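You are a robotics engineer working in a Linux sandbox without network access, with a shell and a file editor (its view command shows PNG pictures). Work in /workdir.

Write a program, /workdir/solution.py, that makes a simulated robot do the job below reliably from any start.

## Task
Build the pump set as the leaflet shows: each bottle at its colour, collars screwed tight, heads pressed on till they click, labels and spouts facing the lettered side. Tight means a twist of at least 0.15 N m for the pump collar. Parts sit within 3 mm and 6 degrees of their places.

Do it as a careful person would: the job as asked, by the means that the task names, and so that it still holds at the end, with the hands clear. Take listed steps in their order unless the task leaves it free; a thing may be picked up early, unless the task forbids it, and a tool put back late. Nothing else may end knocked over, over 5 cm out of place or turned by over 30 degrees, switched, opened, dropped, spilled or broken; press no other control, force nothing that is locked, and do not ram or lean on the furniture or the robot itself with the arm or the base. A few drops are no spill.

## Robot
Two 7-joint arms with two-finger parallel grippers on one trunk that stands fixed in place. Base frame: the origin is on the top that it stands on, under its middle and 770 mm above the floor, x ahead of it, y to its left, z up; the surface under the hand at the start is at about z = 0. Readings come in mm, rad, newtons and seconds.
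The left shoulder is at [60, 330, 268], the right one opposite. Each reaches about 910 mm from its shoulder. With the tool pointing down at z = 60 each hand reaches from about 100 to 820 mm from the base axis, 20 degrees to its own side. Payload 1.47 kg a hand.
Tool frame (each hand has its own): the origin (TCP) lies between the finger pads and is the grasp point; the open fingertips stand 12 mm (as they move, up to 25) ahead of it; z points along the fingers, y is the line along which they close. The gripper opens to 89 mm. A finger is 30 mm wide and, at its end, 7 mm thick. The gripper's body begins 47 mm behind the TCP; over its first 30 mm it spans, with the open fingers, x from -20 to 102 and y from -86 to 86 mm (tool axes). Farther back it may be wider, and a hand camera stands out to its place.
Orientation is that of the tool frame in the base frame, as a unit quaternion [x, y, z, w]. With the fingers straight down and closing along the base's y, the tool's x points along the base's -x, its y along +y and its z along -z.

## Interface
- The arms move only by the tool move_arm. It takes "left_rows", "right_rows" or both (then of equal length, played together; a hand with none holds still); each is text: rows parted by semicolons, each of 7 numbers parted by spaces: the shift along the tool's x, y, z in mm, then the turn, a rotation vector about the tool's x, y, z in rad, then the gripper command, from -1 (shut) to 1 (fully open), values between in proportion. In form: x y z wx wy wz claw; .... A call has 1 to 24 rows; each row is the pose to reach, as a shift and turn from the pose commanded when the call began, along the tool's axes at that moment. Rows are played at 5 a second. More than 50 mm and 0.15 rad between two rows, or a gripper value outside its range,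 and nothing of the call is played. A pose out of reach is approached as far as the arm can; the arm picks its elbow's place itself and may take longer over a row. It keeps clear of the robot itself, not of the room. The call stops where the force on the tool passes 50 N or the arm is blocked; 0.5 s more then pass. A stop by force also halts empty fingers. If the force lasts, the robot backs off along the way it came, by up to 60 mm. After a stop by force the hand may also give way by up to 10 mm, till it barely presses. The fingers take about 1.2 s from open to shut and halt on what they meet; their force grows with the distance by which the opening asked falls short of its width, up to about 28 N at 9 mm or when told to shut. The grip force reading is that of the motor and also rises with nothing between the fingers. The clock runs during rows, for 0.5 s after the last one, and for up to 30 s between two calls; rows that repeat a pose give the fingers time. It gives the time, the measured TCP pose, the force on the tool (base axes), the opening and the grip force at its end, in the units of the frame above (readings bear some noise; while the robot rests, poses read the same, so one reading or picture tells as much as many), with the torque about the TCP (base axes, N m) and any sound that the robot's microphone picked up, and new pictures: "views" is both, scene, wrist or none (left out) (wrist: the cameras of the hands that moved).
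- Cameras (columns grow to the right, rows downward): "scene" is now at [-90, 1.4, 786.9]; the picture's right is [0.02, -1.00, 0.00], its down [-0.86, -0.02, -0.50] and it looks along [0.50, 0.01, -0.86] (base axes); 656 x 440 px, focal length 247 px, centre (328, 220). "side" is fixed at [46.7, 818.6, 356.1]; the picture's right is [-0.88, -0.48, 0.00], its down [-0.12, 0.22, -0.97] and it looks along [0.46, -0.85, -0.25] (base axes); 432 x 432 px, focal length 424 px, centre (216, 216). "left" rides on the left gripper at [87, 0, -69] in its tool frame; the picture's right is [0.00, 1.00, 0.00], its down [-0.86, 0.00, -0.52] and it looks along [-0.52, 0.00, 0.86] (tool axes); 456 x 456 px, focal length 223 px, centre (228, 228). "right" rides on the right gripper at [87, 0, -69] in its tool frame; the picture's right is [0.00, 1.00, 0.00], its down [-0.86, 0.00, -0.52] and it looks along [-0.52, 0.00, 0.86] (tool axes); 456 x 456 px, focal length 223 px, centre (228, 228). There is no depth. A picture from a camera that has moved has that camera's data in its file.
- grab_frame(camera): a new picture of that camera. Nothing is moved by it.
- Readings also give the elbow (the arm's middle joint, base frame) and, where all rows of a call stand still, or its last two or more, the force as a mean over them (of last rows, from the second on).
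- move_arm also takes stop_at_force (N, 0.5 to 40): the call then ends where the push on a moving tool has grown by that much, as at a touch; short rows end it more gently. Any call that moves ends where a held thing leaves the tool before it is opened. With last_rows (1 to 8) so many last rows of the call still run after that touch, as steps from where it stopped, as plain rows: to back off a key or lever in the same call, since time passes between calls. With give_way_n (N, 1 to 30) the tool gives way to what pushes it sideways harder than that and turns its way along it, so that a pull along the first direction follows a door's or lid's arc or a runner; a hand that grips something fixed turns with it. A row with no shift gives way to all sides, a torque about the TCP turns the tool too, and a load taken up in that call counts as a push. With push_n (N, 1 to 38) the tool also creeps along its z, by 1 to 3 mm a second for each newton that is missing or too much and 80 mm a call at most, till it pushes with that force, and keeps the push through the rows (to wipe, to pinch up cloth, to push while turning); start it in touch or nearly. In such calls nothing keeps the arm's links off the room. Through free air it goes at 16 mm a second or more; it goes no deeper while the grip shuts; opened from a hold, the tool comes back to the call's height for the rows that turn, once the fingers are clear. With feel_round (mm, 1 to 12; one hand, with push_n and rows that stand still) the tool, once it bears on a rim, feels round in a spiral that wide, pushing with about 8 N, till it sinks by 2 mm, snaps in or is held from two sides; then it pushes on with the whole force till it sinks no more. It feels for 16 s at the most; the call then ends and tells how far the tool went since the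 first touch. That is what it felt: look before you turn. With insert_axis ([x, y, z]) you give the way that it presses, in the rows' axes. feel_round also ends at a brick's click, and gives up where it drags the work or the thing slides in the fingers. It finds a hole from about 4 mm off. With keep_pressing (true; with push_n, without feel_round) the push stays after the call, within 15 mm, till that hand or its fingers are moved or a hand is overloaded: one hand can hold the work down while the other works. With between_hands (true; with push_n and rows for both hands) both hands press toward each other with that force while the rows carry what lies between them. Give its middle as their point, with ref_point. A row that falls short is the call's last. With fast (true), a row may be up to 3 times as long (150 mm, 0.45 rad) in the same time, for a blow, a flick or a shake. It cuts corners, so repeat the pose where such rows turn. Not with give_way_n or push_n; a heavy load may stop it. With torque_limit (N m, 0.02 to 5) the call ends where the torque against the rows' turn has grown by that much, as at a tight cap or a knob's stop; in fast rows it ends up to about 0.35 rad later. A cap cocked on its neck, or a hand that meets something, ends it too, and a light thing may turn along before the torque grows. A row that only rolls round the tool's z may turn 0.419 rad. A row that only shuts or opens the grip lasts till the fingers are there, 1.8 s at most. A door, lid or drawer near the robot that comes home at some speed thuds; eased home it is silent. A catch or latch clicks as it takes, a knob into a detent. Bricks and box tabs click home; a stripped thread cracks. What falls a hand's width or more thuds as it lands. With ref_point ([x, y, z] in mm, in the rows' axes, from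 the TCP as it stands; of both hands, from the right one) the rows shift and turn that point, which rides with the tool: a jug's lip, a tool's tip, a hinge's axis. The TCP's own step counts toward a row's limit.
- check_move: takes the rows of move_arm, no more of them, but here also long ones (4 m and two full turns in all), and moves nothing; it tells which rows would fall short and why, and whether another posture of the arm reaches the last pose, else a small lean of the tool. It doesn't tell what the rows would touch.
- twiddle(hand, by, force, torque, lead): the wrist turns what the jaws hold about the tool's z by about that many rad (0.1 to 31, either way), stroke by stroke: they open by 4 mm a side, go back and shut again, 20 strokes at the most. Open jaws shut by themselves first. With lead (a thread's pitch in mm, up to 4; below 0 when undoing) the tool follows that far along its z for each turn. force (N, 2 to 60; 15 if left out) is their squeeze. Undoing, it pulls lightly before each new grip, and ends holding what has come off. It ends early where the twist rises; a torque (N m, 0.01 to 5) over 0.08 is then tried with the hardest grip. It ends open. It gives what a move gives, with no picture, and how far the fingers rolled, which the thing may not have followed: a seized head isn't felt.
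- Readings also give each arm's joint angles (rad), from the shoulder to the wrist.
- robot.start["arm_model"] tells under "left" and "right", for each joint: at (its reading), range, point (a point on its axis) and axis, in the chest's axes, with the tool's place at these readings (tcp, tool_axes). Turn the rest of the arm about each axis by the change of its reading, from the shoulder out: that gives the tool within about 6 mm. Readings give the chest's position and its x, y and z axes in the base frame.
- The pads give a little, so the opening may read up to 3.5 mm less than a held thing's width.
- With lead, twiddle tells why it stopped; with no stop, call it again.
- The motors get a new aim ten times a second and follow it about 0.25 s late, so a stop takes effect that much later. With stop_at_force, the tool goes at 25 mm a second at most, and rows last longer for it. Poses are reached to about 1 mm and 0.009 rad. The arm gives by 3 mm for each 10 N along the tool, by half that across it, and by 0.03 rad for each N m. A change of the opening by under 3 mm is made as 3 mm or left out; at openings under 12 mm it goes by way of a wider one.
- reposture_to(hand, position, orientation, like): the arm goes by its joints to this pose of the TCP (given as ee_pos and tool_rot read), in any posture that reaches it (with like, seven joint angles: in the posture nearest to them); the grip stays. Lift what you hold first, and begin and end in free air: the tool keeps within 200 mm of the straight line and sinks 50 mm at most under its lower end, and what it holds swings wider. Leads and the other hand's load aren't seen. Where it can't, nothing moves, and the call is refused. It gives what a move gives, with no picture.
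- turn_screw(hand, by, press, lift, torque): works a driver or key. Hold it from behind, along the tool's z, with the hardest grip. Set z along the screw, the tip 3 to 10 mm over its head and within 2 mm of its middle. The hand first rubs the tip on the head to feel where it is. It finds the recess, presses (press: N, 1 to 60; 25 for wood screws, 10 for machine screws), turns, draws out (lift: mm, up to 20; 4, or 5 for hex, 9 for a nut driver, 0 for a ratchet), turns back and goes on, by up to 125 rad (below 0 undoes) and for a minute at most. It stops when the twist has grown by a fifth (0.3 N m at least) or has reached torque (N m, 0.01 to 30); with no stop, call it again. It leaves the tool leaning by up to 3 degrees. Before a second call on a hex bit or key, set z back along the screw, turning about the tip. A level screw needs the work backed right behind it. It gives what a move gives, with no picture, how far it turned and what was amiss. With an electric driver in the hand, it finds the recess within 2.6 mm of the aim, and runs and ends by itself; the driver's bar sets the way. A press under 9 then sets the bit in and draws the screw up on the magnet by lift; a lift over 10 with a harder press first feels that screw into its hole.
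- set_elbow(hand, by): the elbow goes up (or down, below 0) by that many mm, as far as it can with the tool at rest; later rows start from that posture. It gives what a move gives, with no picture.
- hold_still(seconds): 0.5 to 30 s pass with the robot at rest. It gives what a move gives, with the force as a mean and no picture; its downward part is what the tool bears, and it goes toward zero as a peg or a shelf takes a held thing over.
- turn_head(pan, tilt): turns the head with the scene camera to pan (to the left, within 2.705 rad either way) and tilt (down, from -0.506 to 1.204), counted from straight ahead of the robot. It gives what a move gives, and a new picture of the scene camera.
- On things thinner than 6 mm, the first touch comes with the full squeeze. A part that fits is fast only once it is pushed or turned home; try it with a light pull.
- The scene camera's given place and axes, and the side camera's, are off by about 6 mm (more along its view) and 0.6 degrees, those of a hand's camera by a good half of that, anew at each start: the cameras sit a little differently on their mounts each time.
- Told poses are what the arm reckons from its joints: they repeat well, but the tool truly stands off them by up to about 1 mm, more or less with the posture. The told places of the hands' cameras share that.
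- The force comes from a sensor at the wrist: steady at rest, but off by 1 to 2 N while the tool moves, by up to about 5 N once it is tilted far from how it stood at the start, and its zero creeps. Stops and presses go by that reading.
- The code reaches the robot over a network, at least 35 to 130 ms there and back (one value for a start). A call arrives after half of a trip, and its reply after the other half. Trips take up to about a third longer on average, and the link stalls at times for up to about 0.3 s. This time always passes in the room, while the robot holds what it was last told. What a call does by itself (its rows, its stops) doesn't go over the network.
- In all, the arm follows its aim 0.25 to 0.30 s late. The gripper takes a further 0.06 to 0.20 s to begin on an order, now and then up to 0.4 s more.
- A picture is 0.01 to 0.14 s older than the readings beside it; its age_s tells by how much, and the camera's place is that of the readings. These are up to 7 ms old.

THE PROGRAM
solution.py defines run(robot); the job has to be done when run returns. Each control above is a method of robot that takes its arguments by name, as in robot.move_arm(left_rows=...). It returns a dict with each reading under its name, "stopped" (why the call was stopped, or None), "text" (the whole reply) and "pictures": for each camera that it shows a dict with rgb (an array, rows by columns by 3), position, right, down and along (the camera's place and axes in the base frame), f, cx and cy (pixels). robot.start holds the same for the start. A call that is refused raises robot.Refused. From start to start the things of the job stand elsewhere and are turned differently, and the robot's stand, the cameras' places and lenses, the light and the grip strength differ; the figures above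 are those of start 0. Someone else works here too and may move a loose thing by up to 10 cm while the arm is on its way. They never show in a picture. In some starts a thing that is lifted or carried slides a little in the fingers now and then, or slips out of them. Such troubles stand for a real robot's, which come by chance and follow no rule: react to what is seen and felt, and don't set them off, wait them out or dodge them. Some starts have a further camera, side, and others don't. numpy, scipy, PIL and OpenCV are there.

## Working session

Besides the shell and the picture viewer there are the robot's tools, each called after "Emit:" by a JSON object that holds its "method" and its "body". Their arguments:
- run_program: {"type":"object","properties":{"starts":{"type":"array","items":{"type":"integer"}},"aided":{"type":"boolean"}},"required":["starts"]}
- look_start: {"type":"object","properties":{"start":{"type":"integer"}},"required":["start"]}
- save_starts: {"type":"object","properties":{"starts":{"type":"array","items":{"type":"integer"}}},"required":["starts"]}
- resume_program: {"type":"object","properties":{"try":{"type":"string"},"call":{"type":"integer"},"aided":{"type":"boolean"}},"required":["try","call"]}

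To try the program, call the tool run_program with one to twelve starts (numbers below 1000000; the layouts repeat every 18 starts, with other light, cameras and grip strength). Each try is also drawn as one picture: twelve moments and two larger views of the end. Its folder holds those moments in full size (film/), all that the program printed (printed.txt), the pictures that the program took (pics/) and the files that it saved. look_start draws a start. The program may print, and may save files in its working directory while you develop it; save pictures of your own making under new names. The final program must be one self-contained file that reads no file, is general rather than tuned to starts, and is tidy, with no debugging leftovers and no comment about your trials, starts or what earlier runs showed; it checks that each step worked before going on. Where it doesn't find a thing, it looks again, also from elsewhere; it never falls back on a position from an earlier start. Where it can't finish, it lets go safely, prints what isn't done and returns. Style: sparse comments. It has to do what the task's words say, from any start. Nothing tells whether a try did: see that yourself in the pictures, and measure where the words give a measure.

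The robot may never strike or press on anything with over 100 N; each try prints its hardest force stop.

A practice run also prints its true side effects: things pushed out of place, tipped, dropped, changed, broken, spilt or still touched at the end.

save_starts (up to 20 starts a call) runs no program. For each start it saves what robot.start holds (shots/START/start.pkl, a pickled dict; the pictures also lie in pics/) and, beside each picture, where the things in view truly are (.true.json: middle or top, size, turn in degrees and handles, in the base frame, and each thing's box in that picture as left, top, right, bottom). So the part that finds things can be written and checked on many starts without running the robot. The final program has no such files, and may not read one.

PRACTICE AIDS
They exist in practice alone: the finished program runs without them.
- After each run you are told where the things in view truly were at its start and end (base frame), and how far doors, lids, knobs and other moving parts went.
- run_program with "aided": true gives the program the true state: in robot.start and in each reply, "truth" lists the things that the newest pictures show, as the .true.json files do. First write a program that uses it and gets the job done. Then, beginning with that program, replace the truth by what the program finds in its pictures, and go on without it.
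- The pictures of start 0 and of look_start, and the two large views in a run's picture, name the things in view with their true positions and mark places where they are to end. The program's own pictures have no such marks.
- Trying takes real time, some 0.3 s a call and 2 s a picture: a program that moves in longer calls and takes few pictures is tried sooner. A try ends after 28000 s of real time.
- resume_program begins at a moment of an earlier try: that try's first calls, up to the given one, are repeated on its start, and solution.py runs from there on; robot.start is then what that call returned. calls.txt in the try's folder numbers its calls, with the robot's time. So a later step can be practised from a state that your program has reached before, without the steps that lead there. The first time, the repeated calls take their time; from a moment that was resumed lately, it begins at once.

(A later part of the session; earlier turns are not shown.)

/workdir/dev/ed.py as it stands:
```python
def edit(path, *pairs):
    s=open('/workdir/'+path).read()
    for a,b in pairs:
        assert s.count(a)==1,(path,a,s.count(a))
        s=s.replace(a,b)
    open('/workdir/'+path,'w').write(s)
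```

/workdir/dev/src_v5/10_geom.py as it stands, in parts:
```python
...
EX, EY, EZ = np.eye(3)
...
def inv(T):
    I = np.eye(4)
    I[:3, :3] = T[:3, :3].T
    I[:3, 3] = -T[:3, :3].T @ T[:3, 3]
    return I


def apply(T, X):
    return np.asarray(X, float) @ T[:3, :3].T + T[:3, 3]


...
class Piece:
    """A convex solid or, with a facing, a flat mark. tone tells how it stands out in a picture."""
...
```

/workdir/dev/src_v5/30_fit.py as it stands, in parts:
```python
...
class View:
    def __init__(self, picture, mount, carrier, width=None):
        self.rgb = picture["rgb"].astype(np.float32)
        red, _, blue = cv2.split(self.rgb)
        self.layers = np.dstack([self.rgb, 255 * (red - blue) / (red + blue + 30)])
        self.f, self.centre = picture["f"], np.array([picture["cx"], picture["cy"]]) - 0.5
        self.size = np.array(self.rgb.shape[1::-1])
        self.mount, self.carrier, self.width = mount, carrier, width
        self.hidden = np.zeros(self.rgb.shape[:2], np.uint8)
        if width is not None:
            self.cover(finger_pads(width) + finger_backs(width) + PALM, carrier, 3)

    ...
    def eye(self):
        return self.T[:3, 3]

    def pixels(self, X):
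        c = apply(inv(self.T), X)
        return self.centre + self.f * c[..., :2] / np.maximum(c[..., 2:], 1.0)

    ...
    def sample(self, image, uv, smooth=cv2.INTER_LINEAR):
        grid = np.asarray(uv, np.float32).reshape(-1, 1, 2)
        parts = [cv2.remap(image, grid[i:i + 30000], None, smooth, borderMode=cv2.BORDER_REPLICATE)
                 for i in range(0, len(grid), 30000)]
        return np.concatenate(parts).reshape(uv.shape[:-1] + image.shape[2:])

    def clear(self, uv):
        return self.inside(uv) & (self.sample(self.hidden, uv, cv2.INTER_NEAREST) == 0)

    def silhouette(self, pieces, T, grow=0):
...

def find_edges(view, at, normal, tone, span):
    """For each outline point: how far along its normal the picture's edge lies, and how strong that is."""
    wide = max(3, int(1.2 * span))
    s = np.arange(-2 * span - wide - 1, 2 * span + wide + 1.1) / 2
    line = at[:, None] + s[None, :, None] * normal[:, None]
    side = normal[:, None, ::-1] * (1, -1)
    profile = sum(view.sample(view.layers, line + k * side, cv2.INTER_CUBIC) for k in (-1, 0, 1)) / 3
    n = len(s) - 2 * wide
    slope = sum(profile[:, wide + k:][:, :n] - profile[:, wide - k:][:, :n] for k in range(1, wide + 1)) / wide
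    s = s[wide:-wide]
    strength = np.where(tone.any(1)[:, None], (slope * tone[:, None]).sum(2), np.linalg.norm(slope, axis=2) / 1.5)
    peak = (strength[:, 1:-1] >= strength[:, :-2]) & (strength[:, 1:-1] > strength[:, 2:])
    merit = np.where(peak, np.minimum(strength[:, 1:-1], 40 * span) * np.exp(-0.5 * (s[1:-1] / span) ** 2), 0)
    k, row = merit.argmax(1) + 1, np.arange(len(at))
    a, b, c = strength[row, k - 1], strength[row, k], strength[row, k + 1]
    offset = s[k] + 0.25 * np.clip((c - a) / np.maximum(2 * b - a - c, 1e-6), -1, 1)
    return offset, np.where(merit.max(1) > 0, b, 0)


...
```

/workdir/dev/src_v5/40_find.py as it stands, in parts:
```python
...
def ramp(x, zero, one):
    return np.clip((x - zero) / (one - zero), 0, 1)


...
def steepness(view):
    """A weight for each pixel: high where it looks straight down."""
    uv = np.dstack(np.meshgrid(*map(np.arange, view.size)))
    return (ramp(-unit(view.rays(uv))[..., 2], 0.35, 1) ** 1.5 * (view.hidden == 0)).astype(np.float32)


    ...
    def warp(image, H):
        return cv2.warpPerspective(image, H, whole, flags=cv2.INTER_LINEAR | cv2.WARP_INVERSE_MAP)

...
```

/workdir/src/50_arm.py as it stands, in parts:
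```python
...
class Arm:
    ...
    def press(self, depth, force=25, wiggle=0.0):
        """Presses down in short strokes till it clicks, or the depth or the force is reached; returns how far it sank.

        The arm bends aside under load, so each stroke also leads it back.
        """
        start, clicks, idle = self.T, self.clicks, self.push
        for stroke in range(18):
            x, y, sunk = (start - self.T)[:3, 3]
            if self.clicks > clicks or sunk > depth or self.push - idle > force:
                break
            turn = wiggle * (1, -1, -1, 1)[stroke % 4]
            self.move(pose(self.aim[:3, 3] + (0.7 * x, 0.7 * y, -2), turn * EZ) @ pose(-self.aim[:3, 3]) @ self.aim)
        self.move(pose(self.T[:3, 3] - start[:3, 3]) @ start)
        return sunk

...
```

```bash
cd /workdir; cat src/40_find.py; cat dev/reg.py | head -40; cat dev/ex.py | head -30
```

```text
# ---------------------------------------------------------------- finding things

def ramp(x, zero, one):
    return np.clip((x - zero) / (one - zero), 0, 1)


def balance(views):
    """Sets a camera's gains so that the table has the colour of wood."""
    spots = np.array([(x, y, 0) for x in range(120, 520, 10) for y in range(-480, 500, 10)], float)
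    seen = []
    for view in views:
        uv = view.pixels(spots)
        seen.append(view.sample(view.rgb, uv)[view.clear(uv) & (np.linalg.norm(spots - view.eye, axis=1) < 520)])
    seen = np.vstack(seen) + 8
    views[0].mount.gains = np.float32((1.27, 1, 0.68) / np.median(seen / seen[:, 1:2], axis=0))


@functools.lru_cache(24)
def tints(view):
    """Layers from 0 to 1 that tell how much each pixel looks like each material."""
    rgb = cv2.GaussianBlur(view.rgb * view.mount.gains, (0, 0), 0.7)
    rgb *= 150 / np.median(rgb.mean(2)[view.hidden == 0])
    r, g, b = cv2.split(np.log(rgb + 12))
    light = (r + g + b) / 3 - np.log(162)
    layers = {"teal": ramp(g - r, 0.08, 0.25), "purple": ramp(b - g, 0.1, 0.3) * ramp(r - g, 0, 0.1),
              "orange": ramp(r - g, 0.4, 0.55) * ramp(b - g, 0.1, -0.1), "dark": ramp(light, -0.1, -1.1),
              "hole": ramp(rgb.max(2), 70, 30), "board": ramp(r - g, 0.34, 0.08) * ramp(g - b, 0.02, 0.12)}
    plain = (1 - layers["teal"]) * (1 - layers["purple"])
    grey = plain * ramp(r - b, 0.5, 0.1)
    black = plain * ramp(rgb[..., 0] - 0.6 * rgb[..., 2], 80, 35)
    return dict(layers, grey=grey, white=grey * ramp(light, -0.3, 0.2), black=black)


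@functools.lru_cache(24)
def steepness(view):
    """A weight for each pixel: high where it looks straight down."""
    uv = np.dstack(np.meshgrid(*map(np.arange, view.size)))
    return (ramp(-unit(view.rays(uv))[..., 2], 0.35, 1) ** 1.5 * (view.hidden == 0)).astype(np.float32)


def sweep(views, probes, turns, low, high, cell, screens=()):
    """Scores the shape, turned each way, at each place of a level grid. Returns the scores and the places.

    A probe is a material, a weight and the shape's points that should (or, below 0, should not) show it.
    """
    size = np.round((np.array(high) - low) / cell).astype(int) + 1
    edge = int(max(np.linalg.norm(points, axis=1).max() for _, _, points in probes) / cell + 60 / cell) + 1
    whole = tuple(int(n) for n in size[::-1] + 2 * edge)
    corners = np.float32([(0, 0), (0, 1), (1, 0), (1, 1)]) * 50

    def warp(image, H):
        return cv2.warpPerspective(image, H, whole, flags=cv2.INTER_LINEAR | cv2.WARP_INVERSE_MAP)

    @functools.lru_cache(None)
    def sights(z):
        found = []
        for view in views:
            X = np.column_stack([low + (corners[:, ::-1] - edge) * cell, np.full(4, z)])
            c = apply(inv(view.T), X)
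            c = np.column_stack([view.f * c[:, :2] + c[:, 2:] * view.centre, c[:, 2]])
            H = np.column_stack([(c[2] - c[0]) / 50, (c[1] - c[0]) / 50, c[0]])
            weight = steepness(view) * np.float32((400 / max(view.eye[2] - z, 100)) ** 1.5)
            tall = [Piece(np.maximum(apply(T, piece.points), (-1e4, -1e4, z)), facing=EZ) for pieces, T in screens
                    for piece in pieces if apply(T, piece.points)[:, 2].max() > z + 10]
            weight = weight * (1 - view.silhouette(tall, np.eye(4)))
            found.append((H, warp(weight, H)))
        return found

    @functools.lru_cache(None)
    def level(tint, z, unseen):
        total = sum(weight * warp(tints(view)[tint], H) for view, (H, weight) in zip(views, sights(z)))
        return (total + 0.1 * unseen) / (sum(weight for _, weight in sights(z)) + 0.1)

    scores = np.zeros((len(turns), *size), np.float32)
    for score, T in zip(scores, turns):
        for tint, weight, points in probes:
            cells = np.round(apply(T, points) / (cell, cell, 4)).astype(int) + (edge, edge, 0)
            score += weight / len(points) * sum(
                level(tint, 4 * max(k, 0), 0.6 * (weight < 0))[i:i + size[0], j:j + size[1]] for i, j, k in cells)
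    return scores, low + cell * np.dstack(np.meshgrid(*map(np.arange, size), indexing="ij"))


def peaks(scores, places, turns, count, apart):
    """The best poses, each some way from the others."""
    best, found = scores.max(0), []
    for _ in range(count):
        i, j = np.unravel_index(best.argmax(), best.shape)
        found.append((float(best[i, j]), shift(*places[i, j]) @ turns[scores[:, i, j].argmax()]))
        best = np.where(np.linalg.norm(places - places[i, j], axis=2) < apart, -9, best)
    return found


def border(x, y, z, step):
    xs, ys = (np.linspace(*span, int(abs(span[1] - span[0]) / step) + 2) for span in (x, y))
    return np.vstack([pad(xs, y, z), pad(x, ys[1:-1], z)])


FLOOR = np.array([20, -620]), np.array([760, 640])
CADDY_PROBES = [("white", 1, np.vstack([pad(np.linspace(-108, 108, 11), [33], 40),
                                        pad((-107, -37, 37, 107), (-32, -10, 10), 40)])),
                ("white", -0.7, border((-128, 128), (-53, 53), 40, 30))]
CADDY_PROBES += [(colour, 0.4, pad(PITCH * (k - 1) + np.array([-12, 0, 12]), (-35, -31), 40)) for k, colour in enumerate(COLOURS)]
RACK_PROBES = [("board", 1, border((-96, 96), (-116, 30), 8, 25)),
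               ("board", -1, np.vstack([pad((-116, 116), np.linspace(-136, 30, 8), 4), pad(np.linspace(-93, 93, 9), [-136], 4)])),
               ("board", 0.5, pad((-90, -31, 31, 90), (72, 90, 108), SHELF_TOP)),
               ("white", 0.5, pad((-PUMP_PITCH, 0, PUMP_PITCH), [SHELF_Y], 120))]
TRAY_PROBES = [("board", 1, border((-42, 42), (-127, 127), 8, 25)), ("board", -1, border((-60, 60), (-145, 145), 4, 25))]
LEAFLET_PROBES = [("grey", 1, np.vstack([pad(np.linspace(-195, 195, 12), [-97 + 0.46 * z], z) for z in (16, 48, 100)])),
                  ("grey", -1, np.vstack([pad(np.linspace(-195, 195, 12), [-115], 0), pad((-235, 235), (-95, -70, -45), 0)]))]


def spot(views, probes, yaws, cell):
    """The best score and pose of a large thing that stands on the table."""
    turns = [spin(yaw) for yaw in yaws]
    return peaks(*sweep(views, probes, turns, *FLOOR, cell), turns, 1, 0)[0]


def calibrate(near, far, caddy):
    """Finds how a hand's camera sits on it, from the caddy seen from several sides."""
    body = Body(CADDY, caddy, (20, 20, 0.7, 0.001, 0.001, 0.1))
    body.refine(near, (10, 8, 6, 4, 2), near[0].mount)
    return body.refine(near + far, (3, 2, 0, 0), near[0].mount)


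def hidden_share(screens, eye, centre):
    return 1 - in_sight(screens, eye, centre + box((-10, 0, 10), (-10, 0, 10), (0, 8))).mean()


def best_views(views, centre, size, screens=()):
    """The nearest views that show all of a thing from above."""
    corners = centre + box(*[(-size, size)] * 3)
    fit = [view for view in views if view.clear(view.pixels(centre)) and view.inside(view.pixels(corners)).all()
           and unit(view.eye - centre)[2] > 0.5 and hidden_share(screens, view.eye, centre) < 0.5]
    return sorted(fit, key=lambda view: norm(view.eye - centre))[:5]


def looks(views, tint, X):
    """How much the points look like a material; a half where none of them shows."""
    seen = [view.sample(tints(view)[tint], view.pixels(X))[view.clear(view.pixels(X))] for view in views]
    return np.concatenate(seen + [[0.5]]).mean()


def overlap(kind, T, views):
    """How well the shape covers the pixels of its material, and no others near it."""
    shares = []
    for view in views:
        seen, tint = view.hidden == 0, tints(view)[kind.tint]
        inner = view.silhouette(kind.pieces, T) * seen
        outer = cv2.dilate(inner, np.ones((1 + 2 * int(0.2 * kind.length * view.scale(T[:3, 3])),) * 2, np.uint8)) * seen
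        shares.append((tint * inner).sum() / (inner.sum() + (tint * (outer - inner)).sum() + 1))
    return float(np.mean(shares))


def identify(kind, views, near, screens, floors):
    """Fits the part near a place in each way that it may lie there. Returns the best fit."""
    def ranked(poses, spans):
        fits = [Body(kind.pieces, T, (6, 6, 4, 0.25, 0.25, 0.3), kind.middle, screens=screens).refine(views, spans)
                for T in poses]
        for fit in fits:
            fit.merit = fit.support + overlap(kind, fit.T, views)
        return sorted(fits, key=lambda fit: -fit.merit)

    def reversed_poses(poses):
        return [T @ shift(z=2 * kind.waist) @ spin(np.pi, EY) for T in poses if abs(T[2, 2]) < 0.6]

    poses, within = [], 24 if kind.length > 100 else 14
    for rest in kind.rests:
        turns = kind.turns(36, floors, [rest])
        scores, places = sweep(views, kind.probes, turns, near[:2] - within, near[:2] + within, 2, screens)
        scores, places = scores.reshape(len(turns), -1), places.reshape(-1, 2)
        guesses = [(scores[k].max(), shift(*places[scores[k].argmax()]) @ turns[k]) for k in np.argsort(-scores.max(1))[:48]]
        guesses = [T for _, T in sorted(guesses, key=lambda guess: -guess[0] - overlap(kind, guess[1], views))]
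        poses += guesses[:2] + [T for T in guesses[2:] if kind.apart(T, guesses[0]) > 2][:1]
    poses = [fit.T for fit in ranked(poses, (6, 4, 4, 3, 0))[:4]]
    best, random = ranked(poses + reversed_poses(poses[:2]), (5, 3, 2, 2, 1, 0))[0], np.random.default_rng(0)
    for attempt in range(4):
        if 0.25 < best.support < 0.7:
            centre = apply(best.T, kind.middle)
            if attempt == 1:
                poses = [shift(*centre[:2]) @ T for T in kind.turns(12 if kind.round else 8, [np.mean(floors)])]
            else:
                moves = random.normal(0, 0.04, (5, 3)) + np.outer((-0.28, -0.14, 0, 0.14, 0.28), best.T[:3, 2])
                poses = [pose(centre + kind.length * move * (1, 1, 0), random.normal(0, 0.15) * EZ) @ pose(-centre) @ best.T
                         for move in moves] + reversed_poses([best.T])
            best = max(best, ranked(poses, (8, 6, 4, 3, 2, 1, 0))[0], key=lambda fit: fit.merit)
    return best


def face_label(colour, T, views, screens):
    """Turns a bottle's pose till its -y is the labelled face. Also tells how clear the case is."""
    spots = box(np.linspace(-15, 15, 7), [-23], np.linspace(47, 83, 9))
    sides, shares = [T @ spin(a) for a in angles(4)], []
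    for side in sides:
        total, weights = 0.05, 0.1
        for view in views:
            X = apply(side, spots)
            seen = view.clear(view.pixels(X)) & in_sight(screens, view.eye, X)
            weight = seen * ramp(np.dot(unit(X.mean(0) - view.eye), side[:3, 1]), 0.25, 0.55)
            total += (weight * (1 - view.sample(tints(view)[colour], view.pixels(X)))).mean()
            weights += weight.mean()
        shares.append(total / weights)
    return sides[np.argmax(shares)], float(np.diff(sorted(shares))[-1])
# regression of first survey on stored runs
from lib import *
KINDS={k.name:k for k in BOTTLES+[PUMPS,COLLARS,HEADS]}
NAMES={'pump':'dip tube pump','collar':'pump collar','head':'pump head'}
runs=sorted(sum([glob.glob('/workdir/runs/%s_*/snaps.pkl'%p) for p in sys.argv[2].split(',')],[]))[int(sys.argv[1])::2]
for run in runs:
    run=run[:-10]; SN=pickle.load(open(run+'/snaps.pkl','rb')); S=pickle.load(open(run+'/shots.pkl','rb')); keys=sorted(SN)
    if len(keys)<2: continue
    sn=SN[keys[1]]; M={}
    for n,a in sn['arms'].items(): M[n]=Mount(CAMERA); M[n].T,M[n].gains=a['mount'],a['gains']
    shots=list(itertools.takewhile(lambda s:'survey' in s['tag'],S)); views=[mkview(s,M[s['cam']]) for s in shots]
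    truth={(t['name'],tuple(t['centre'])):t for s in shots for t in (s['truth'] or [])}.values()
    w=World(); t0=time.time(); w.find_fixtures(views); w.caddy=sn['caddy']; w.find_parts(views,[],len(sys.argv)>3); out=[]
    for p in w.loose:
        k=p.kind; c=apply(p.T,(k.points.min(0)+k.points.max(0))/2)
        same=[t for t in truth if t['name']==NAMES.get(k.name,k.tint+' pump bottle')]
        if not same: continue
        t=min(same,key=lambda t:norm(c-t['centre'])); e=norm(c-t['centre']); dt=np.degrees(tilt(p.T))-t['tilt']
        if e>(3.5 if p.sure else 10) or (p.sure and abs(dt)>8): out.append('%s%s e%.0f dt%.0f'%(k.name,'!' if p.sure else '',e,dt))
    print(run.split('/')[-1],len(w.loose),'unsure',sum(not p.sure for p in w.loose),'%.0fs'%(time.time()-t0),out,flush=True)
# ex.py RUN kind x,y,z shots : redo an examine offline
from fake import *
import re
def world(run,call):
    S=pickle.load(open('../runs/%s/snaps.pkl'%run,'rb')); s=S[max(k for k in S if k<=call)]; w=World()
    if s['caddy'] is None: s=S[min(k for k in S if k>0)]
    w.caddy,w.rack,w.leaflet,w.fence=s['caddy'],s['rack'],s['leaflet'],s['fence']
    w.loose=[Part(KINDS[n],T,[],u) for n,T,u in s['parts']]; w.stacks=[[KINDS[n] for n in x] for x in s['stacks']]; w.tight=s['tight']
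    x,y,a=TRAYS[int(run.split('start')[1])%18]; w.tray=pose((x,y,0),np.radians(a)*EZ)
    M={}
    for n,a in s['arms'].items(): M[n]=Mount(CAMERA); M[n].T,M[n].gains=a['mount'],a['gains']
    return w,M
if __name__=='__main__':
  run,kind=sys.argv[1],KINDS[sys.argv[2]]; S=pickle.load(open('../runs/%s/shots.pkl'%run,'rb')); rows=[]
  for arg in sys.argv[3:]:
    at,ids=arg.split(':'); at=np.array(at.split(','),float); ids=list(map(int,ids.split(',')))
    w,M=world(run,S[ids[0]]['call']); views=[mkview(S[i],M[S[i]['cam']]) for i in ids]
    fits=[identify(kind,views,at,w.screens(),w.floors(at))]
    for f in fits[:3]: print('sup %.2f n %d merit %.2f'%(f.support,f.count,f.merit),apply(f.T,kind.middle).round(1),fmt(f.T))
    print([(t['centre'],t['yaw'],t['tilt']) for t in S[ids[0]]['truth'] if sys.argv[2] in t['name']])
    rows+=[draw(v,[fits[0]],3,130) for v in views]
  cv2.imwrite('/tmp/ex.png',np.vstack([np.hstack(rows[i:i+3]+[rows[0]*0]*(3-len(rows[i:i+3]))) for i in range(0,len(rows),3)])[...,::-1])
```

```bash
cd /workdir/dev; export OMP_NUM_THREADS=1 OPENBLAS_NUM_THREADS=1; cp -r ../src src_v6; python3 - <<'EOF'
from ed import edit
edit('src/30_fit.py',
('''        self.rgb = picture["rgb"].astype(np.float32)
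        red, _, blue = cv2.split(self.rgb)
        self.layers = np.dstack([self.rgb, 255 * (red - blue) / (red + blue + 30)])
''','''        self.rgb = np.ascontiguousarray(picture["rgb"], np.uint8)
'''),
('''def find_edges(view, at, normal, tone, span):''','''@functools.lru_cache(5)
def channels(view):
    red, green, blue = cv2.split(np.float32(view.rgb))
    return cv2.merge([red, green, blue, 255 * (red - blue) / (red + blue + 30)])


def find_edges(view, at, normal, tone, span):'''),
('view.sample(view.layers, line','view.sample(channels(view), line'))
edit('src/40_find.py',
('''view.sample(view.rgb, uv)[view.clear(uv)''','''view.sample(np.float32(view.rgb), uv)[view.clear(uv)'''),
('''@functools.lru_cache(24)
def tints(view):
    """Layers from 0 to 1 that''','''@functools.lru_cache(18)
def tints(view):
    """Layers from 0 to 255 that'''),
('''    grey = plain * ramp(r - b, 0.5, 0.1)
    black = plain * ramp(rgb[..., 0] - 0.6 * rgb[..., 2], 80, 35)
    return dict(layers, grey=grey, white=grey * ramp(light, -0.3, 0.2), black=black)


@functools.lru_cache(24)
''','''    layers["grey"] = plain * ramp(r - b, 0.5, 0.1)
    layers["white"] = layers["grey"] * ramp(light, -0.3, 0.2)
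    layers["black"] = plain * ramp(rgb[..., 0] - 0.6 * rgb[..., 2], 80, 35)
    return {tint: np.uint8(255 * layer + 0.5) for tint, layer in layers.items()}


@functools.lru_cache(18)
'''),
('''    @functools.lru_cache(None)
    def sights(z):
        found = []
        for view in views:
            X = np.column_stack([low + (corners[:, ::-1] - edge) * cell, np.full(4, z)])
            c = apply(inv(view.T), X)
            c = np.column_stack([view.f * c[:, :2] + c[:, 2:] * view.centre, c[:, 2]])
            H = np.column_stack([(c[2] - c[0]) / 50, (c[1] - c[0]) / 50, c[0]])
            weight = steepness(view) * np.float32((400 / max(view.eye[2] - z, 100)) ** 1.5)
            tall = [Piece(np.maximum(apply(T, piece.points), (-1e4, -1e4, z)), facing=EZ) for pieces, T in screens
                    for piece in pieces if apply(T, piece.points)[:, 2].max() > z + 10]
            weight = weight * (1 - view.silhouette(tall, np.eye(4)))
            found.append((H, warp(weight, H)))
        return found

    @functools.lru_cache(None)
    def level(tint, z, unseen):
        total = sum(weight * warp(tints(view)[tint], H) for view, (H, weight) in zip(views, sights(z)))
        return (total + 0.1 * unseen) / (sum(weight for _, weight in sights(z)) + 0.1)

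    scores = np.zeros((len(turns), *size), np.float32)
    for score, T in zip(scores, turns):
        for tint, weight, points in probes:
            cells = np.round(apply(T, points) / (cell, cell, 4)).astype(int) + (edge, edge, 0)
            score += weight / len(points) * sum(
                level(tint, 4 * max(k, 0), 0.6 * (weight < 0))[i:i + size[0], j:j + size[1]] for i, j, k in cells)
''','''    def sights(z):
        """For each view: the map from the grid at that height into it, and how much its word counts in each cell."""
        tall = [Piece(np.maximum(apply(T, piece.points), (-1e4, -1e4, z)), facing=EZ) for pieces, T in screens
                for piece in pieces if apply(T, piece.points)[:, 2].max() > z + 10]
        for view in views:
            c = apply(inv(view.T), np.column_stack([low + (corners[:, ::-1] - edge) * cell, np.full(4, z)]))
            c = np.column_stack([view.f * c[:, :2] + c[:, 2:] * view.centre, c[:, 2]])
            H = np.column_stack([(c[2] - c[0]) / 50, (c[1] - c[0]) / 50, c[0]])
            trust = steepness(view) * np.float32((400 / max(view.eye[2] - z, 100)) ** 1.5)
            yield view, H, warp(trust * (1 - view.silhouette(tall, np.eye(4))), H)

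    scores = np.zeros((len(turns), *size), np.float32)
    levels = collections.defaultdict(lambda: collections.defaultdict(list))
    for score, T in zip(scores, turns):
        for tint, weight, points in probes:
            for i, j, k in np.round(apply(T, points) / (cell, cell, 4)).astype(int) + (edge, edge, 0):
                levels[4 * max(k, 0)][tint, weight / len(points)].append((score, i, j))
    for z, needs in levels.items():
        seen = list(sights(z))
        total = sum(trust for _, _, trust in seen) + 0.1
        shown = {tint: sum(trust * warp(tints(view)[tint], H) for view, H, trust in seen) / 255 for tint in dict(needs.keys())}
        for (tint, weight), cells in needs.items():
            layer = weight * (shown[tint] + 0.06 * (weight < 0)) / total
            for score, i, j in cells:
                score += layer[i:i + size[0], j:j + size[1]]
'''),
('''view.sample(tints(view)[tint], view.pixels(X))[view.clear(view.pixels(X))] for''','''view.sample(tints(view)[tint], view.pixels(X))[view.clear(view.pixels(X))] / 255 for'''),
('''        seen, tint = view.hidden == 0, tints(view)[kind.tint]
''','''        seen, tint = view.hidden == 0, tints(view)[kind.tint] / np.float32(255)
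'''),
('''(1 - view.sample(tints(view)[colour], view.pixels(X)))''','''(1 - view.sample(tints(view)[colour], view.pixels(X)) / 255)'''))
EOF
python3 mem.py 046_start205 | tee mem_after.txt
```

```text
import (87, 87)
shots (95, 144) 14
views (100, 144)
fixtures (175, 184) 0.8514072895050049
parts (197, 225) 20.155676126480103
pump [ 391.24 -136.31  111.86] -1.495 True
pump [ 395.73 -198.07  111.84] -1.495 True
pump [ 400.26 -260.08  111.85] -1.495 True
teal bottle [314.07 377.36   8.07] 0.429 True
purple bottle [467.31 388.59  23.79] 2.079 False
orange bottle [188.47 361.41   8.71] 1.26 True
collar [ 285.21 -222.41    8.04] -0.118 True
collar [ 334.58 -108.51    7.93] -0.08 True
collar [ 289.73 -309.64    8.  ] 0.051 True
head [ 193.91 -199.55    7.03] 1.146 True
head [187.73 -49.77  21.82] -1.371 False
head [ 212.98 -308.72    8.1 ] -0.095 True
```

```bash
cd /workdir/dev; python3 - <<'EOF'
from ed import edit
edit('src/40_find.py',('''        shown = {tint: sum(trust * warp(tints(view)[tint], H) for view, H, trust in seen) / 255 for tint in dict(needs.keys())}
''','''        shown = {tint: sum(trust * warp(tints(view)[tint], H) for view, H, trust in seen) / 255
                 for tint in {tint for tint, _ in needs}}
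'''))
EOF
cd ..; grep -v "shot\|repo\|(sup\|peek\|OFF" runs/046_start211/log.txt | awk "/fit_head \[0/{f=1} f" | grep -v "^ caddy\|^     \(pump\|teal\|purp\|oran\)\|first" | cut -c1-230 | sed 's/the force on the tool changed by as much.*//' | head -150
```

```text
== call 507 t 974 cpu 417 fit_head [0]
 examined head [ 137.8 -112.1    7.3] yaw -32.8 tilt 0.0
 plan head ('left', np.float64(1.1), 'to put it in its place', 'lean 0', array([ 1.32, -0.07,  0.08,  2.1 ,  0.01,  1.11,  2.39]))
  #508 [975.6] l move rise<travel<go<pick<fetch<install< p[189.5, 180.8, 226.1] w49.9 F[-0.6, 0.3, -0.5]  
 track head [ 137.8 -112.1    7.2] yaw -32.8 tilt 0.0 (no truth)
  #514 [984.4] l move reach<pick<fetch<install<fit_head p[137.9, -111.9, 87.0] w37.1 F[-0.8, 0.4, -0.4]  
 track head [ 138.3 -111.4    7.1] yaw -33.2 tilt 0.0 (no truth)
  #516 [985.8] l move take<pick<fetch<install<fit_head p[138.7, -111.3, 69.7] w37.1 F[-0.8, 0.2, -0.3]  
  #517 [987.8] l move take<pick<fetch<install<fit_head p[138.6, -112.0, 42.4] w37.1 F[-0.8, 0.3, -0.3] {'stop_at_force': 6} 
  #518 [989.4] l move grip<take<pick<fetch<install<fit_h p[138.1, -111.9, 42.0] w24.9 F[-0.8, 0.3, -0.4]  
  #519 [990.7] l move lift<pick<fetch<install<fit_head p[138.0, -111.7, 62.2] w24.9 F[-0.6, 0.2, -0.4]  
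  #520 [992.3] l move rise<travel<go<insert<install<fit_ p[137.4, -111.5, 234.5] w24.9 F[-0.8, 0.6, -0.4]  
 load head slid [0.  0.3 1.2] [ 1.2 -0.1 11.5] [328.3 233.7 201.3] yaw -147.3 tilt 1.0 (no truth)
 on_seat collar 0 sup 0.79 n 91 off [ 0.2  0.3 -0. ] [329.1 233.3 109.9] yaw -158.9 tilt 0.1 (no truth)
  #523 [1000.3] l move reach<insert<install<fit_head p[329.0, 232.5, 202.1] w24.4 F[-0.6, 0.4, -0.5] {'stop_at_force': 8} 
 load head slid [-0.   0.5  1.3] [ 2.4 -0.2 11.6] [329.  232.8 168.3] yaw -158.8 tilt 1.0 (no truth)
 on_seat collar 0 sup 0.82 n 101 off [ 0.   0.4 -0. ] [329.4 233.  109.9] yaw -158.9 tilt 0.1 (no truth)
  #525 [1002.3] l move reach<insert<install<fit_head p[329.4, 232.3, 202.6] w24.4 F[-0.8, 0.2, -0.4] {'stop_at_force': 8} 
  #526 [1004.0] l move lower<insert<install<fit_head p[329.8, 231.7, 189.9] w24.4 F[-0.8, 0.3, -1.5] {'stop_at_force': 4} stopped in row 5 (left hand): 
  #527 [1005.0] l move press<on_stem<lower<insert<install p[329.9, 231.9, 188.3] w24.4 F[-0.7, 0.4, -1.6]  
  #528 [1005.9] l move press<on_stem<lower<insert<install p[329.9, 231.9, 188.4] w24.4 F[-0.6, 0.4, -1.5]  
  #529 [1006.9] l move press<insert<install<fit_head p[330.1, 231.8, 188.1] w24.4 F[-1.0, 0.5, 1.2]  
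  #530 [1007.9] l move press<insert<install<fit_head p[330.3, 231.7, 188.0] w24.4 F[-2.7, 1.3, 6.2]  
  #531 [1008.9] l move press<insert<install<fit_head p[330.0, 232.3, 187.5] w24.4 F[-2.8, 1.3, 8.8]  
  #532 [1009.9] l move press<insert<install<fit_head p[329.7, 232.1, 186.8] w24.4 F[-3.6, 2.1, 11.2]  
  #533 [1010.8] l move press<insert<install<fit_head p[330.2, 231.5, 186.2] w24.4 F[-4.3, 2.6, 13.7]  
  #534 [1011.8] l move press<insert<install<fit_head p[329.8, 231.7, 182.3] w24.4 F[-3.1, 1.2, 10.1]  heard: snap
  #535 [1012.9] l move press<insert<install<fit_head p[329.2, 232.1, 182.5] w24.4 F[-0.6, 0.4, -1.6]  
  #536 [1014.2] l move grip<let_go<insert<install<fit_hea p[329.1, 231.9, 183.6] w36.8 F[-0.7, 0.2, -0.6]  
  #537 [1016.0] l move let_go<insert<install<fit_head p[329.2, 230.2, 228.1] w36.8 F[-0.8, 0.3, -0.4]  
 on_seat head 0 sup 0.97 n 73 off [ 0.3 -0.3 -0.6] [328.6 233.5 148.1] yaw -157.5 tilt 0.1 (no truth)
== call 538 t 1016 cpu 420 fit_head [1]
 examined head [ 159.2 -236.3    7.3] yaw 81.4 tilt 0.0
 plan head ('right', np.float64(4.4), 'to put it in its place', 'lean 14', array([ 0.29, -0.48,  0.03,  2.54, -2.95, -1.27, -2.45]))
 track head [ 159.3 -235.7    7.3] yaw 81.8 tilt 0.0 (no truth)
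  #546 [1034.0] r move reach<pick<fetch<install<fit_head p[170.1, -240.1, 86.4] w36.8 F[0.3, -0.3, 0.2]  
 track head [ 158.4 -235.3    7.3] yaw 81.6 tilt 0.0 (no truth)
  #548 [1035.5] r move take<pick<fetch<install<fit_head p[165.6, -238.5, 70.4] w36.8 F[0.5, 0.1, 0.0]  
  #549 [1037.4] r move take<pick<fetch<install<fit_head p[160.5, -235.7, 46.9] w36.8 F[-0.2, -0.3, -0.1] {'stop_at_force': 6} right hand out of reach, approached as far as the arm can: row 5 (row 5: the arm would meet the robot's 
  #550 [1038.3] r move grip<let_go<take<pick<fetch<instal p[160.6, -235.6, 47.0] w36.8 F[0.0, -0.2, -0.1]  
  #551 [1040.1] r move let_go<take<pick<fetch<install<fit p[169.9, -240.9, 89.7] w36.8 F[0.0, 0.0, -0.3]  
!! Surprise ("the head wasn't taken",) take<pick<fetch<install<fit_head
  #552 [1041.8] l move grip<survey p[200.1, 475.2, 370.0] w88.7 F[-0.7, 0.2, -0.4]  
  #571 [1073.7] r move grip<survey p[200.0, -475.2, 370.0] w88.7 F[0.2, 0.2, 0.0]  
 on_seat head 1 sup 0.24 n 211 off [-0.1  1.7  4.6] [260.2 204.8 153.4] yaw 22.1 tilt 0.4 (no truth)
survey: caddy [259.5 206.4  -0. ] yaw -158.8 tilt 0.0 rack [ 222.6 -141.2   -0.5] yaw -89.5 tilt 0.0 tray [264.5 392.8  -1. ] yaw 92.7 tilt 0.0 
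     head [ 159.1 -236.2    7.1] yaw 81.7 tilt 0.0 True
     head [166.  -43.7   7.1] yaw -179.5 tilt 0.0 True
 examined head [166.  -43.7   7.1] yaw -179.5 tilt 0.0
 plan head ('left', np.float64(0.3), 'to put it in its place', 'lean 0', array([ 1.3 , -0.28, -0.  ,  2.31, -0.  ,  1.11, -0.27]))
 track head [166.9 -43.4   7.1] yaw -179.9 tilt 0.0 (no truth)
  #599 [1128.8] l move reach<pick<fetch<install<fit_head p[167.3, -43.3, 87.0] w36.8 F[-0.5, 0.5, -0.3]  
 track head [166.9 -42.9   7. ] yaw -179.9 tilt 0.0 (no truth)
  #601 [1130.2] l move take<pick<fetch<install<fit_head p[167.2, -43.0, 70.4] w36.8 F[-0.7, 0.5, -0.4]  
  #602 [1132.1] l move take<pick<fetch<install<fit_head p[167.3, -43.0, 42.4] w36.8 F[-0.7, 0.1, -0.3] {'stop_at_force': 6} 
  #603 [1133.7] l move grip<take<pick<fetch<install<fit_h p[167.2, -42.7, 42.0] w24.9 F[-0.7, 0.3, -0.3]  
  #604 [1135.0] l move lift<pick<fetch<install<fit_head p[166.3, -42.6, 62.2] w24.9 F[-0.6, 0.4, -0.6]  
  #605 [1136.6] l move rise<travel<go<insert<install<fit_ p[165.7, -42.3, 234.9] w24.9 F[-0.8, 0.5, -0.7]  
 load head slid [-0.2  0.5 -0.1] [ 3.   0.9 14.7] [259.8 206.6 200.3] yaw -144.0 tilt 2.9 (no truth)
 on_seat collar 1 sup 0.62 n 92 off [ 0.2 -0.1  0. ] [259.8 207.1 110. ] yaw -159.0 tilt 0.0 (no truth)
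  #608 [1143.2] l move reach<insert<install<fit_head p[260.4, 206.1, 203.8] w24.1 F[-0.8, 0.4, -0.4] {'stop_at_force': 8} 
 load head slid [-0.1  0.6  0. ] [ 3.4  0.8 14.5] [259.5 207.1 168.7] yaw -159.0 tilt 0.6 (no truth)
 on_seat collar 1 sup 0.83 n 101 off [-0.   0.3 -0. ] [260.1 206.8 109.9] yaw -158.8 tilt 0.0 (no truth)
  #610 [1145.1] l move reach<insert<install<fit_head p[260.6, 205.8, 204.0] w24.1 F[-0.6, 0.5, -0.4] {'stop_at_force': 8} 
  #611 [1146.8] l move lower<insert<install<fit_head p[261.4, 205.5, 191.2] w24.1 F[-0.6, 0.7, -1.5] {'stop_at_force': 4} stopped in row 5 (left hand): 
  #612 [1147.7] l move press<on_stem<lower<insert<install p[261.4, 204.8, 190.0] w24.1 F[-1.0, 0.5, 0.6]  
  #613 [1148.7] l move press<on_stem<lower<insert<install p[261.2, 205.1, 190.0] w24.1 F[-0.9, 0.6, 0.1]  
  #614 [1149.6] l move press<insert<install<fit_head p[261.5, 204.9, 190.0] w24.1 F[-1.3, 0.6, 2.3]  
  #615 [1150.7] l move press<insert<install<fit_head p[261.8, 204.5, 189.6] w24.1 F[-2.0, 0.9, 5.4]  
  #616 [1151.7] l move press<insert<install<fit_head p[261.3, 204.9, 188.7] w24.1 F[-2.0, 1.3, 8.5]  
  #617 [1152.7] l move press<insert<install<fit_head p[261.5, 204.8, 188.3] w24.1 F[-2.4, 1.7, 10.9]  
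  #618 [1153.6] l move press<insert<install<fit_head p[261.5, 204.5, 187.5] w24.1 F[-3.0, 1.8, 13.0]  
  #619 [1154.5] l move press<insert<install<fit_head p[261.3, 205.7, 183.3] w24.1 F[-1.9, 1.6, 8.8]  heard: snap
  #620 [1156.3] l move press<insert<install<fit_head p[260.9, 205.8, 183.8] w24.1 F[-0.8, 0.3, -1.7]  
  #621 [1158.4] l move grip<let_go<insert<install<fit_hea p[260.9, 205.8, 183.7] w36.8 F[-0.8, 0.3, -0.5]  
  #622 [1160.2] l move let_go<insert<install<fit_head p[262.5, 203.3, 228.8] w36.8 F[-0.5, 0.2, -0.5]  
 on_seat head 1 sup 0.93 n 72 off [-0.3 -0.3 -0.2] [260.1 207.  148.5] yaw -158.9 tilt 0.0 (no truth)
== call 623 t 1160 cpu 437 fit_head [2]
 examined head [ 159.1 -236.2    7.1] yaw 81.7 tilt 0.0
 plan head ('right', np.float64(17.9), 'to get it out of a tight spot', 'lean 6', array([-0.49, -0.8 ,  0.63,  2.6 , -2.72, -1.36,  2.73]))
  #632 [1184.7] r move swing<swing<swing<swing<travel<go< p[164.0, -236.0, 228.4] w88.7 F[0.3, 0.7, -0.4]  
 track head [ 159.2 -235.5    7.1] yaw 81.6 tilt 0.0 (no truth)
  #634 [1186.8] r move reach<pick<fetch<install<fit_head p[164.4, -235.6, 205.1] w32.5 F[0.1, -0.3, 0.3]  right hand out of reach, approached as far as the arm can: row 1 (row 1: the arm would meet the robot's body; short by 12.0 
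!! Surprise ("the right hand doesn't get where it should",) reach<pick<fetch<install<fit_head
  #635 [1188.5] l move grip<survey p[200.2, 475.1, 370.1] w88.4 F[-0.7, 0.4, -0.5]  
  #654 [1221.2] r move grip<survey p[200.2, -474.4, 369.9] w88.4 F[-0.2, 0.2, 0.0]  
 on_seat head 2 sup 0.25 n 206 off [0.1 0.9 4.2] [190.8 178.7 153. ] yaw 107.1 tilt 1.5 (no truth)
survey: caddy [259.5 206.4  -0. ] yaw -158.8 tilt 0.0 rack [ 222.7 -141.5   -0.3] yaw -89.4 tilt 0.1 tray [264.4 392.6  -1. ] yaw 92.7 tilt 0.0 
     head [ 159.3 -236.     7.1] yaw 80.8 tilt 0.0 True
 examined head [ 159.3 -236.     7.1] yaw 80.8 tilt 0.0
 plan head ('right', np.float64(18.5), 'to get it out of a tight spot', 'lean 34', array([ 0.46, -0.6 , -0.27,  2.56,  0.14,  1.69, -2.63]))
 track head [ 159.3 -235.8    7.1] yaw 81.6 tilt 0.0 (no truth)
  #686 [1286.2] r move reach<pick<fetch<install<fit_head p[216.2, -250.9, 117.5] w30.4 F[0.9, -0.4, -0.6]  
 track head [ 159.3 -235.7    7.1] yaw 81.8 tilt 0.0 (no truth)
  #688 [1288.6] r move take<pick<fetch<install<fit_head p[180.9, -241.9, 64.3] w30.4 F[0.6, -0.1, -0.8]  
  #689 [1290.4] r move take<pick<fetch<install<fit_head p[166.1, -237.8, 40.4] w30.4 F[0.3, -0.2, -0.6] {'stop_at_force': 6} 
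  #690 [1291.8] r move grip<take<pick<fetch<install<fit_h p[166.0, -237.8, 40.5] w24.9 F[0.2, -0.1, -0.5]  
  #691 [1294.7] r move pick<fetch<install<fit_head p[216.8, -250.6, 121.4] w24.9 F[0.4, -0.2, -0.8]  
  #692 [1296.3] r move rise<travel<go<put_down<install<fi p[216.5, -251.1, 234.0] w24.9 F[0.9, -0.1, -0.9]  
  #694 [1299.8] r move put_down<install<fit_head p[468.5, -187.5, 73.9] w24.9 F[0.4, 0.4, -1.3]  
  #695 [1302.6] r move put_down<install<fit_head p[469.7, -186.9, 32.2] w24.9 F[0.1, 0.1, -0.3] {'stop_at_force': 3} stopped in row 9 (right hand): 
  #696 [1304.3] r move grip<let_go<put_down<install<fit_h p[468.7, -186.7, 32.5] w30.4 F[0.4, 0.5, -0.7]  
  #697 [1306.9] r move let_go<put_down<install<fit_head p[463.5, -239.8, 108.9] w30.4 F[-0.2, 0.3, -1.3]  
!! Setback ('the head lies awkwardly',) install<fit_head
 examined head [ 469.9 -179.6   -0.7] yaw 0.2 tilt 0.0
 plan head ('left', np.float64(2.1), 'to put it in its place', 'lean 14', array([ 0.84,  0.46, -0.01,  1.48,  0.2 ,  1.03, -0.83]))
  #711 [1333.1] r move rise<travel<park<go<pick<fetch<ins p[470.5, -178.6, 226.1] w30.4 F[0.3, 0.1, 0.1]  
 track head [ 470.5 -180.3   -0.7] yaw 0.3 tilt 0.0 (no truth)
  #718 [1345.7] l move reach<pick<fetch<install<fit_head p[470.3, -168.4, 78.4] w36.8 F[-0.8, 0.7, -0.8]  
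 track head [ 469.9 -180.3   -0.8] yaw 0.3 tilt 0.0 (no truth)
  #720 [1347.2] l move take<pick<fetch<install<fit_head p[469.3, -173.4, 62.2] w36.8 F[-0.8, 0.6, -0.8]  
  #721 [1349.0] l move take<pick<fetch<install<fit_head p[469.6, -180.2, 35.3] w36.8 F[-0.8, 0.6, -0.5] {'stop_at_force': 6} 
  #722 [1350.6] l move grip<take<pick<fetch<install<fit_h p[469.6, -180.0, 35.2] w24.9 F[-0.7, 0.6, -0.4]  
  #723 [1351.9] l move lift<pick<fetch<install<fit_head p[470.1, -179.6, 55.1] w24.9 F[-1.1, 0.7, -0.9]  
  #724 [1354.5] l move rise<travel<go<insert<install<fit_ p[470.3, -180.3, 234.7] w24.9 F[-0.6, 0.7, -0.6]  
 load head slid [ 0.  -1.   0.3] [-5.6 -0.1 -0.1] [190.1 180.1 200. ] yaw -158.8 tilt 5.9 (no truth)
 on_seat collar 2 sup 0.70 n 50 off [0.  0.5 0. ] [191.1 179.4 110. ] yaw -159.0 tilt 0.0 (no truth)
  #727 [1364.2] l move reach<insert<install<fit_head p[190.3, 180.2, 204.0] w24.9 F[-0.5, 0.6, -0.5] {'stop_at_force': 8} 
 load head slid [ 0.   1.6 -1. ] [ 1.8 -0.1  0. ] [192.1 176.1 167.8] yaw -158.8 tilt 7.4 (no truth)
 on_seat collar 2 sup 0.70 n 70 off [0.1 0.7 0. ] [190.9 179.4 110.1] yaw -159.0 tilt 0.0 (no truth)
  #729 [1368.6] l move reach<insert<install<fit_head p[190.5, 179.4, 205.8] w24.9 F[-0.5, 0.4, -0.7] {'stop_at_force': 8} 
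  #730 [1370.3] l move lower<insert<install<fit_head p[191.0, 179.5, 192.7] w24.9 F[-0.6, 0.6, -1.5] {'stop_at_force': 4} stopped in row 5 (left hand): 
  #731 [1371.2] l move press<on_stem<lower<insert<install p[191.3, 179.4, 191.2] w24.9 F[-0.8, 0.8, 0.5]  
  #732 [1372.2] l move press<on_stem<lower<insert<install p[191.2, 179.5, 191.2] w24.9 F[-0.7, 0.6, -0.3]  
  #733 [1373.1] l move press<insert<install<fit_head p[191.6, 178.9, 191.2] w24.9 F[-1.3, 1.2, 4.1]  
  #734 [1374.1] l move press<insert<install<fit_head p[191.2, 179.2, 190.7] w24.9 F[-1.0, 1.6, 6.3]  
  #735 [1375.0] l move press<insert<install<fit_head p[191.6, 179.2, 189.7] w24.9 F[-2.0, 1.6, 9.4]  
  #736 [1376.0] l move press<insert<install<fit_head p[191.4, 178.6, 189.0] w24.9 F[-1.4, 2.4, 12.0]  
  #737 [1376.9] l move press<insert<install<fit_head p[191.5, 179.0, 185.8] w24.9 F[-0.6, 0.9, 7.4]  heard: snap
  #738 [1378.7] l move press<insert<install<fit_head p[191.4, 178.3, 185.5] w24.9 F[-0.7, 0.6, -1.6]  
  #739 [1379.9] l move grip<let_go<insert<install<fit_hea p[191.3, 178.4, 186.2] w36.5 F[-0.7, 0.6, -0.4]  
  #740 [1381.7] l move let_go<insert<install<fit_head p[196.0, 166.4, 229.3] w36.5 F[-0.5, 0.6, -0.6]  
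 on_seat head 2 sup 0.76 n 78 off [-0.2  0.4  0.9] [191.1 179.5 149.9] yaw -159.5 tilt 0.0 (no truth)
== call 741 t 1382 cpu 465 point_spout [0]
 on_seat head 0 sup 0.86 n 76 off [ 0.4  0.1 -0.5] [328.8 233.6 148.5] yaw -157.9 tilt 0.0 (no truth)
== call 744 t 1385 cpu 466 point_spout [1]
 on_seat head 1 sup 0.87 n 76 off [-0.3  0.1 -0.9] [260.1 206.9 148.1] yaw -159.5 tilt 0.0 (no truth)
== call 747 t 1388 cpu 466 point_spout [2]
 on_seat head 2 sup 0.83 n 77 off [-0.3  0.4  1.2] [191.3 180.  150.2] yaw -159.4 tilt 0.0 (no truth)
end t 1400 cpu 467 move errors [0.55 1.17 6.46]
```

```bash
cd /workdir/dev; export OMP_NUM_THREADS=1 OPENBLAS_NUM_THREADS=1; python3 - <<'EOF'
from ed import edit
edit('src/50_arm.py',
('''        start, clicks, idle = self.T, self.clicks, self.push
''','''        start, clicks, idle, home = self.T, self.clicks, self.push, False
'''),
('''            if self.clicks > clicks or sunk > depth or self.push - idle > force:
                break
            turn = wiggle * (1, -1, -1, 1)[stroke % 4]
''','''            if home or sunk > depth or self.push - idle > force:
                break
            home, turn = self.clicks > clicks, wiggle * (1, -1, -1, 1)[stroke % 4]
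'''),
('''"""Presses down in short strokes till it clicks, or the depth or the force is reached; returns how far it sank.''','''"""Presses down in short strokes, to one past a click or to that depth or force; returns how far it sank.'''))
EOF
grep -n "def press" -A16 ../src/50_arm.py; (timeout 500 python3 reg.py 0 035,036 > f1.txt 2>&1 & timeout 500 python3 reg.py 1 035,036 > f2.txt 2>&1; wait); cat f1.txt f2.txt; python3 fake.py 3,13
```

```text
343:    def press(self, depth, force=25, wiggle=0.0):
344-        """Presses down in short strokes, to one past a click or to that depth or force; returns how far it sank.
345-
346-        The arm bends aside under load, so each stroke also leads it back.
347-        """
348-        start, clicks, idle, home = self.T, self.clicks, self.push, False
349-        for stroke in range(18):
350-            x, y, sunk = (start - self.T)[:3, 3]
351-            if home or sunk > depth or self.push - idle > force:
352-                break
353-            home, turn = self.clicks > clicks, wiggle * (1, -1, -1, 1)[stroke % 4]
354-            self.move(pose(self.aim[:3, 3] + (0.7 * x, 0.7 * y, -2), turn * EZ) @ pose(-self.aim[:3, 3]) @ self.aim)
355-        self.move(pose(self.T[:3, 3] - start[:3, 3]) @ start)
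356-        return sunk
357-
358-    def roll(self, sense, step, **options):
359-        """Turns the tool about its z as far as the wrist allows; returns why it was stopped, if it was."""
035_start101 12 unsure 1 22s []
035_start104 12 unsure 3 22s []
035_start98 12 unsure 2 23s []
036_start100 12 unsure 2 24s []
036_start106 12 unsure 2 22s []
036_start93 12 unsure 4 22s []
035_start102 12 unsure 1 22s []
035_start92 12 unsure 3 22s []
035_start99 12 unsure 3 23s []
036_start101 12 unsure 1 24s []
036_start107 12 unsure 1 23s []
036_start97 12 unsure 2 22s []
3 14s 235 tL0.9>0.4 pL0.1>0.3 oL2.2>0.5 dR0.5>0.2 dR0.1>0.3 dR0.1>0.4 cR1.1>0.2 cR4.9>0.9 cR1.8>0.6 hR2.1>0.3 hL1.5>0.1 hR2.5>0.6
    short left [13.60289072] [[ 0.6 -0.3  0.2  2.6 -3.  -0.8 -2.2]] ['roll', 'tighten']
13 16s 245 tL2.4>0.9 pL1.0>1.0 oL3.5>1.9 dL0.4>0.3 dL0.5>1.4 dL1.3>2.0 cR3.4>1.3 cL2.4>0.7 cR1.3>2.5 hR9.8>1.5 hR0.5>0.8 hR1.7>1.4
```

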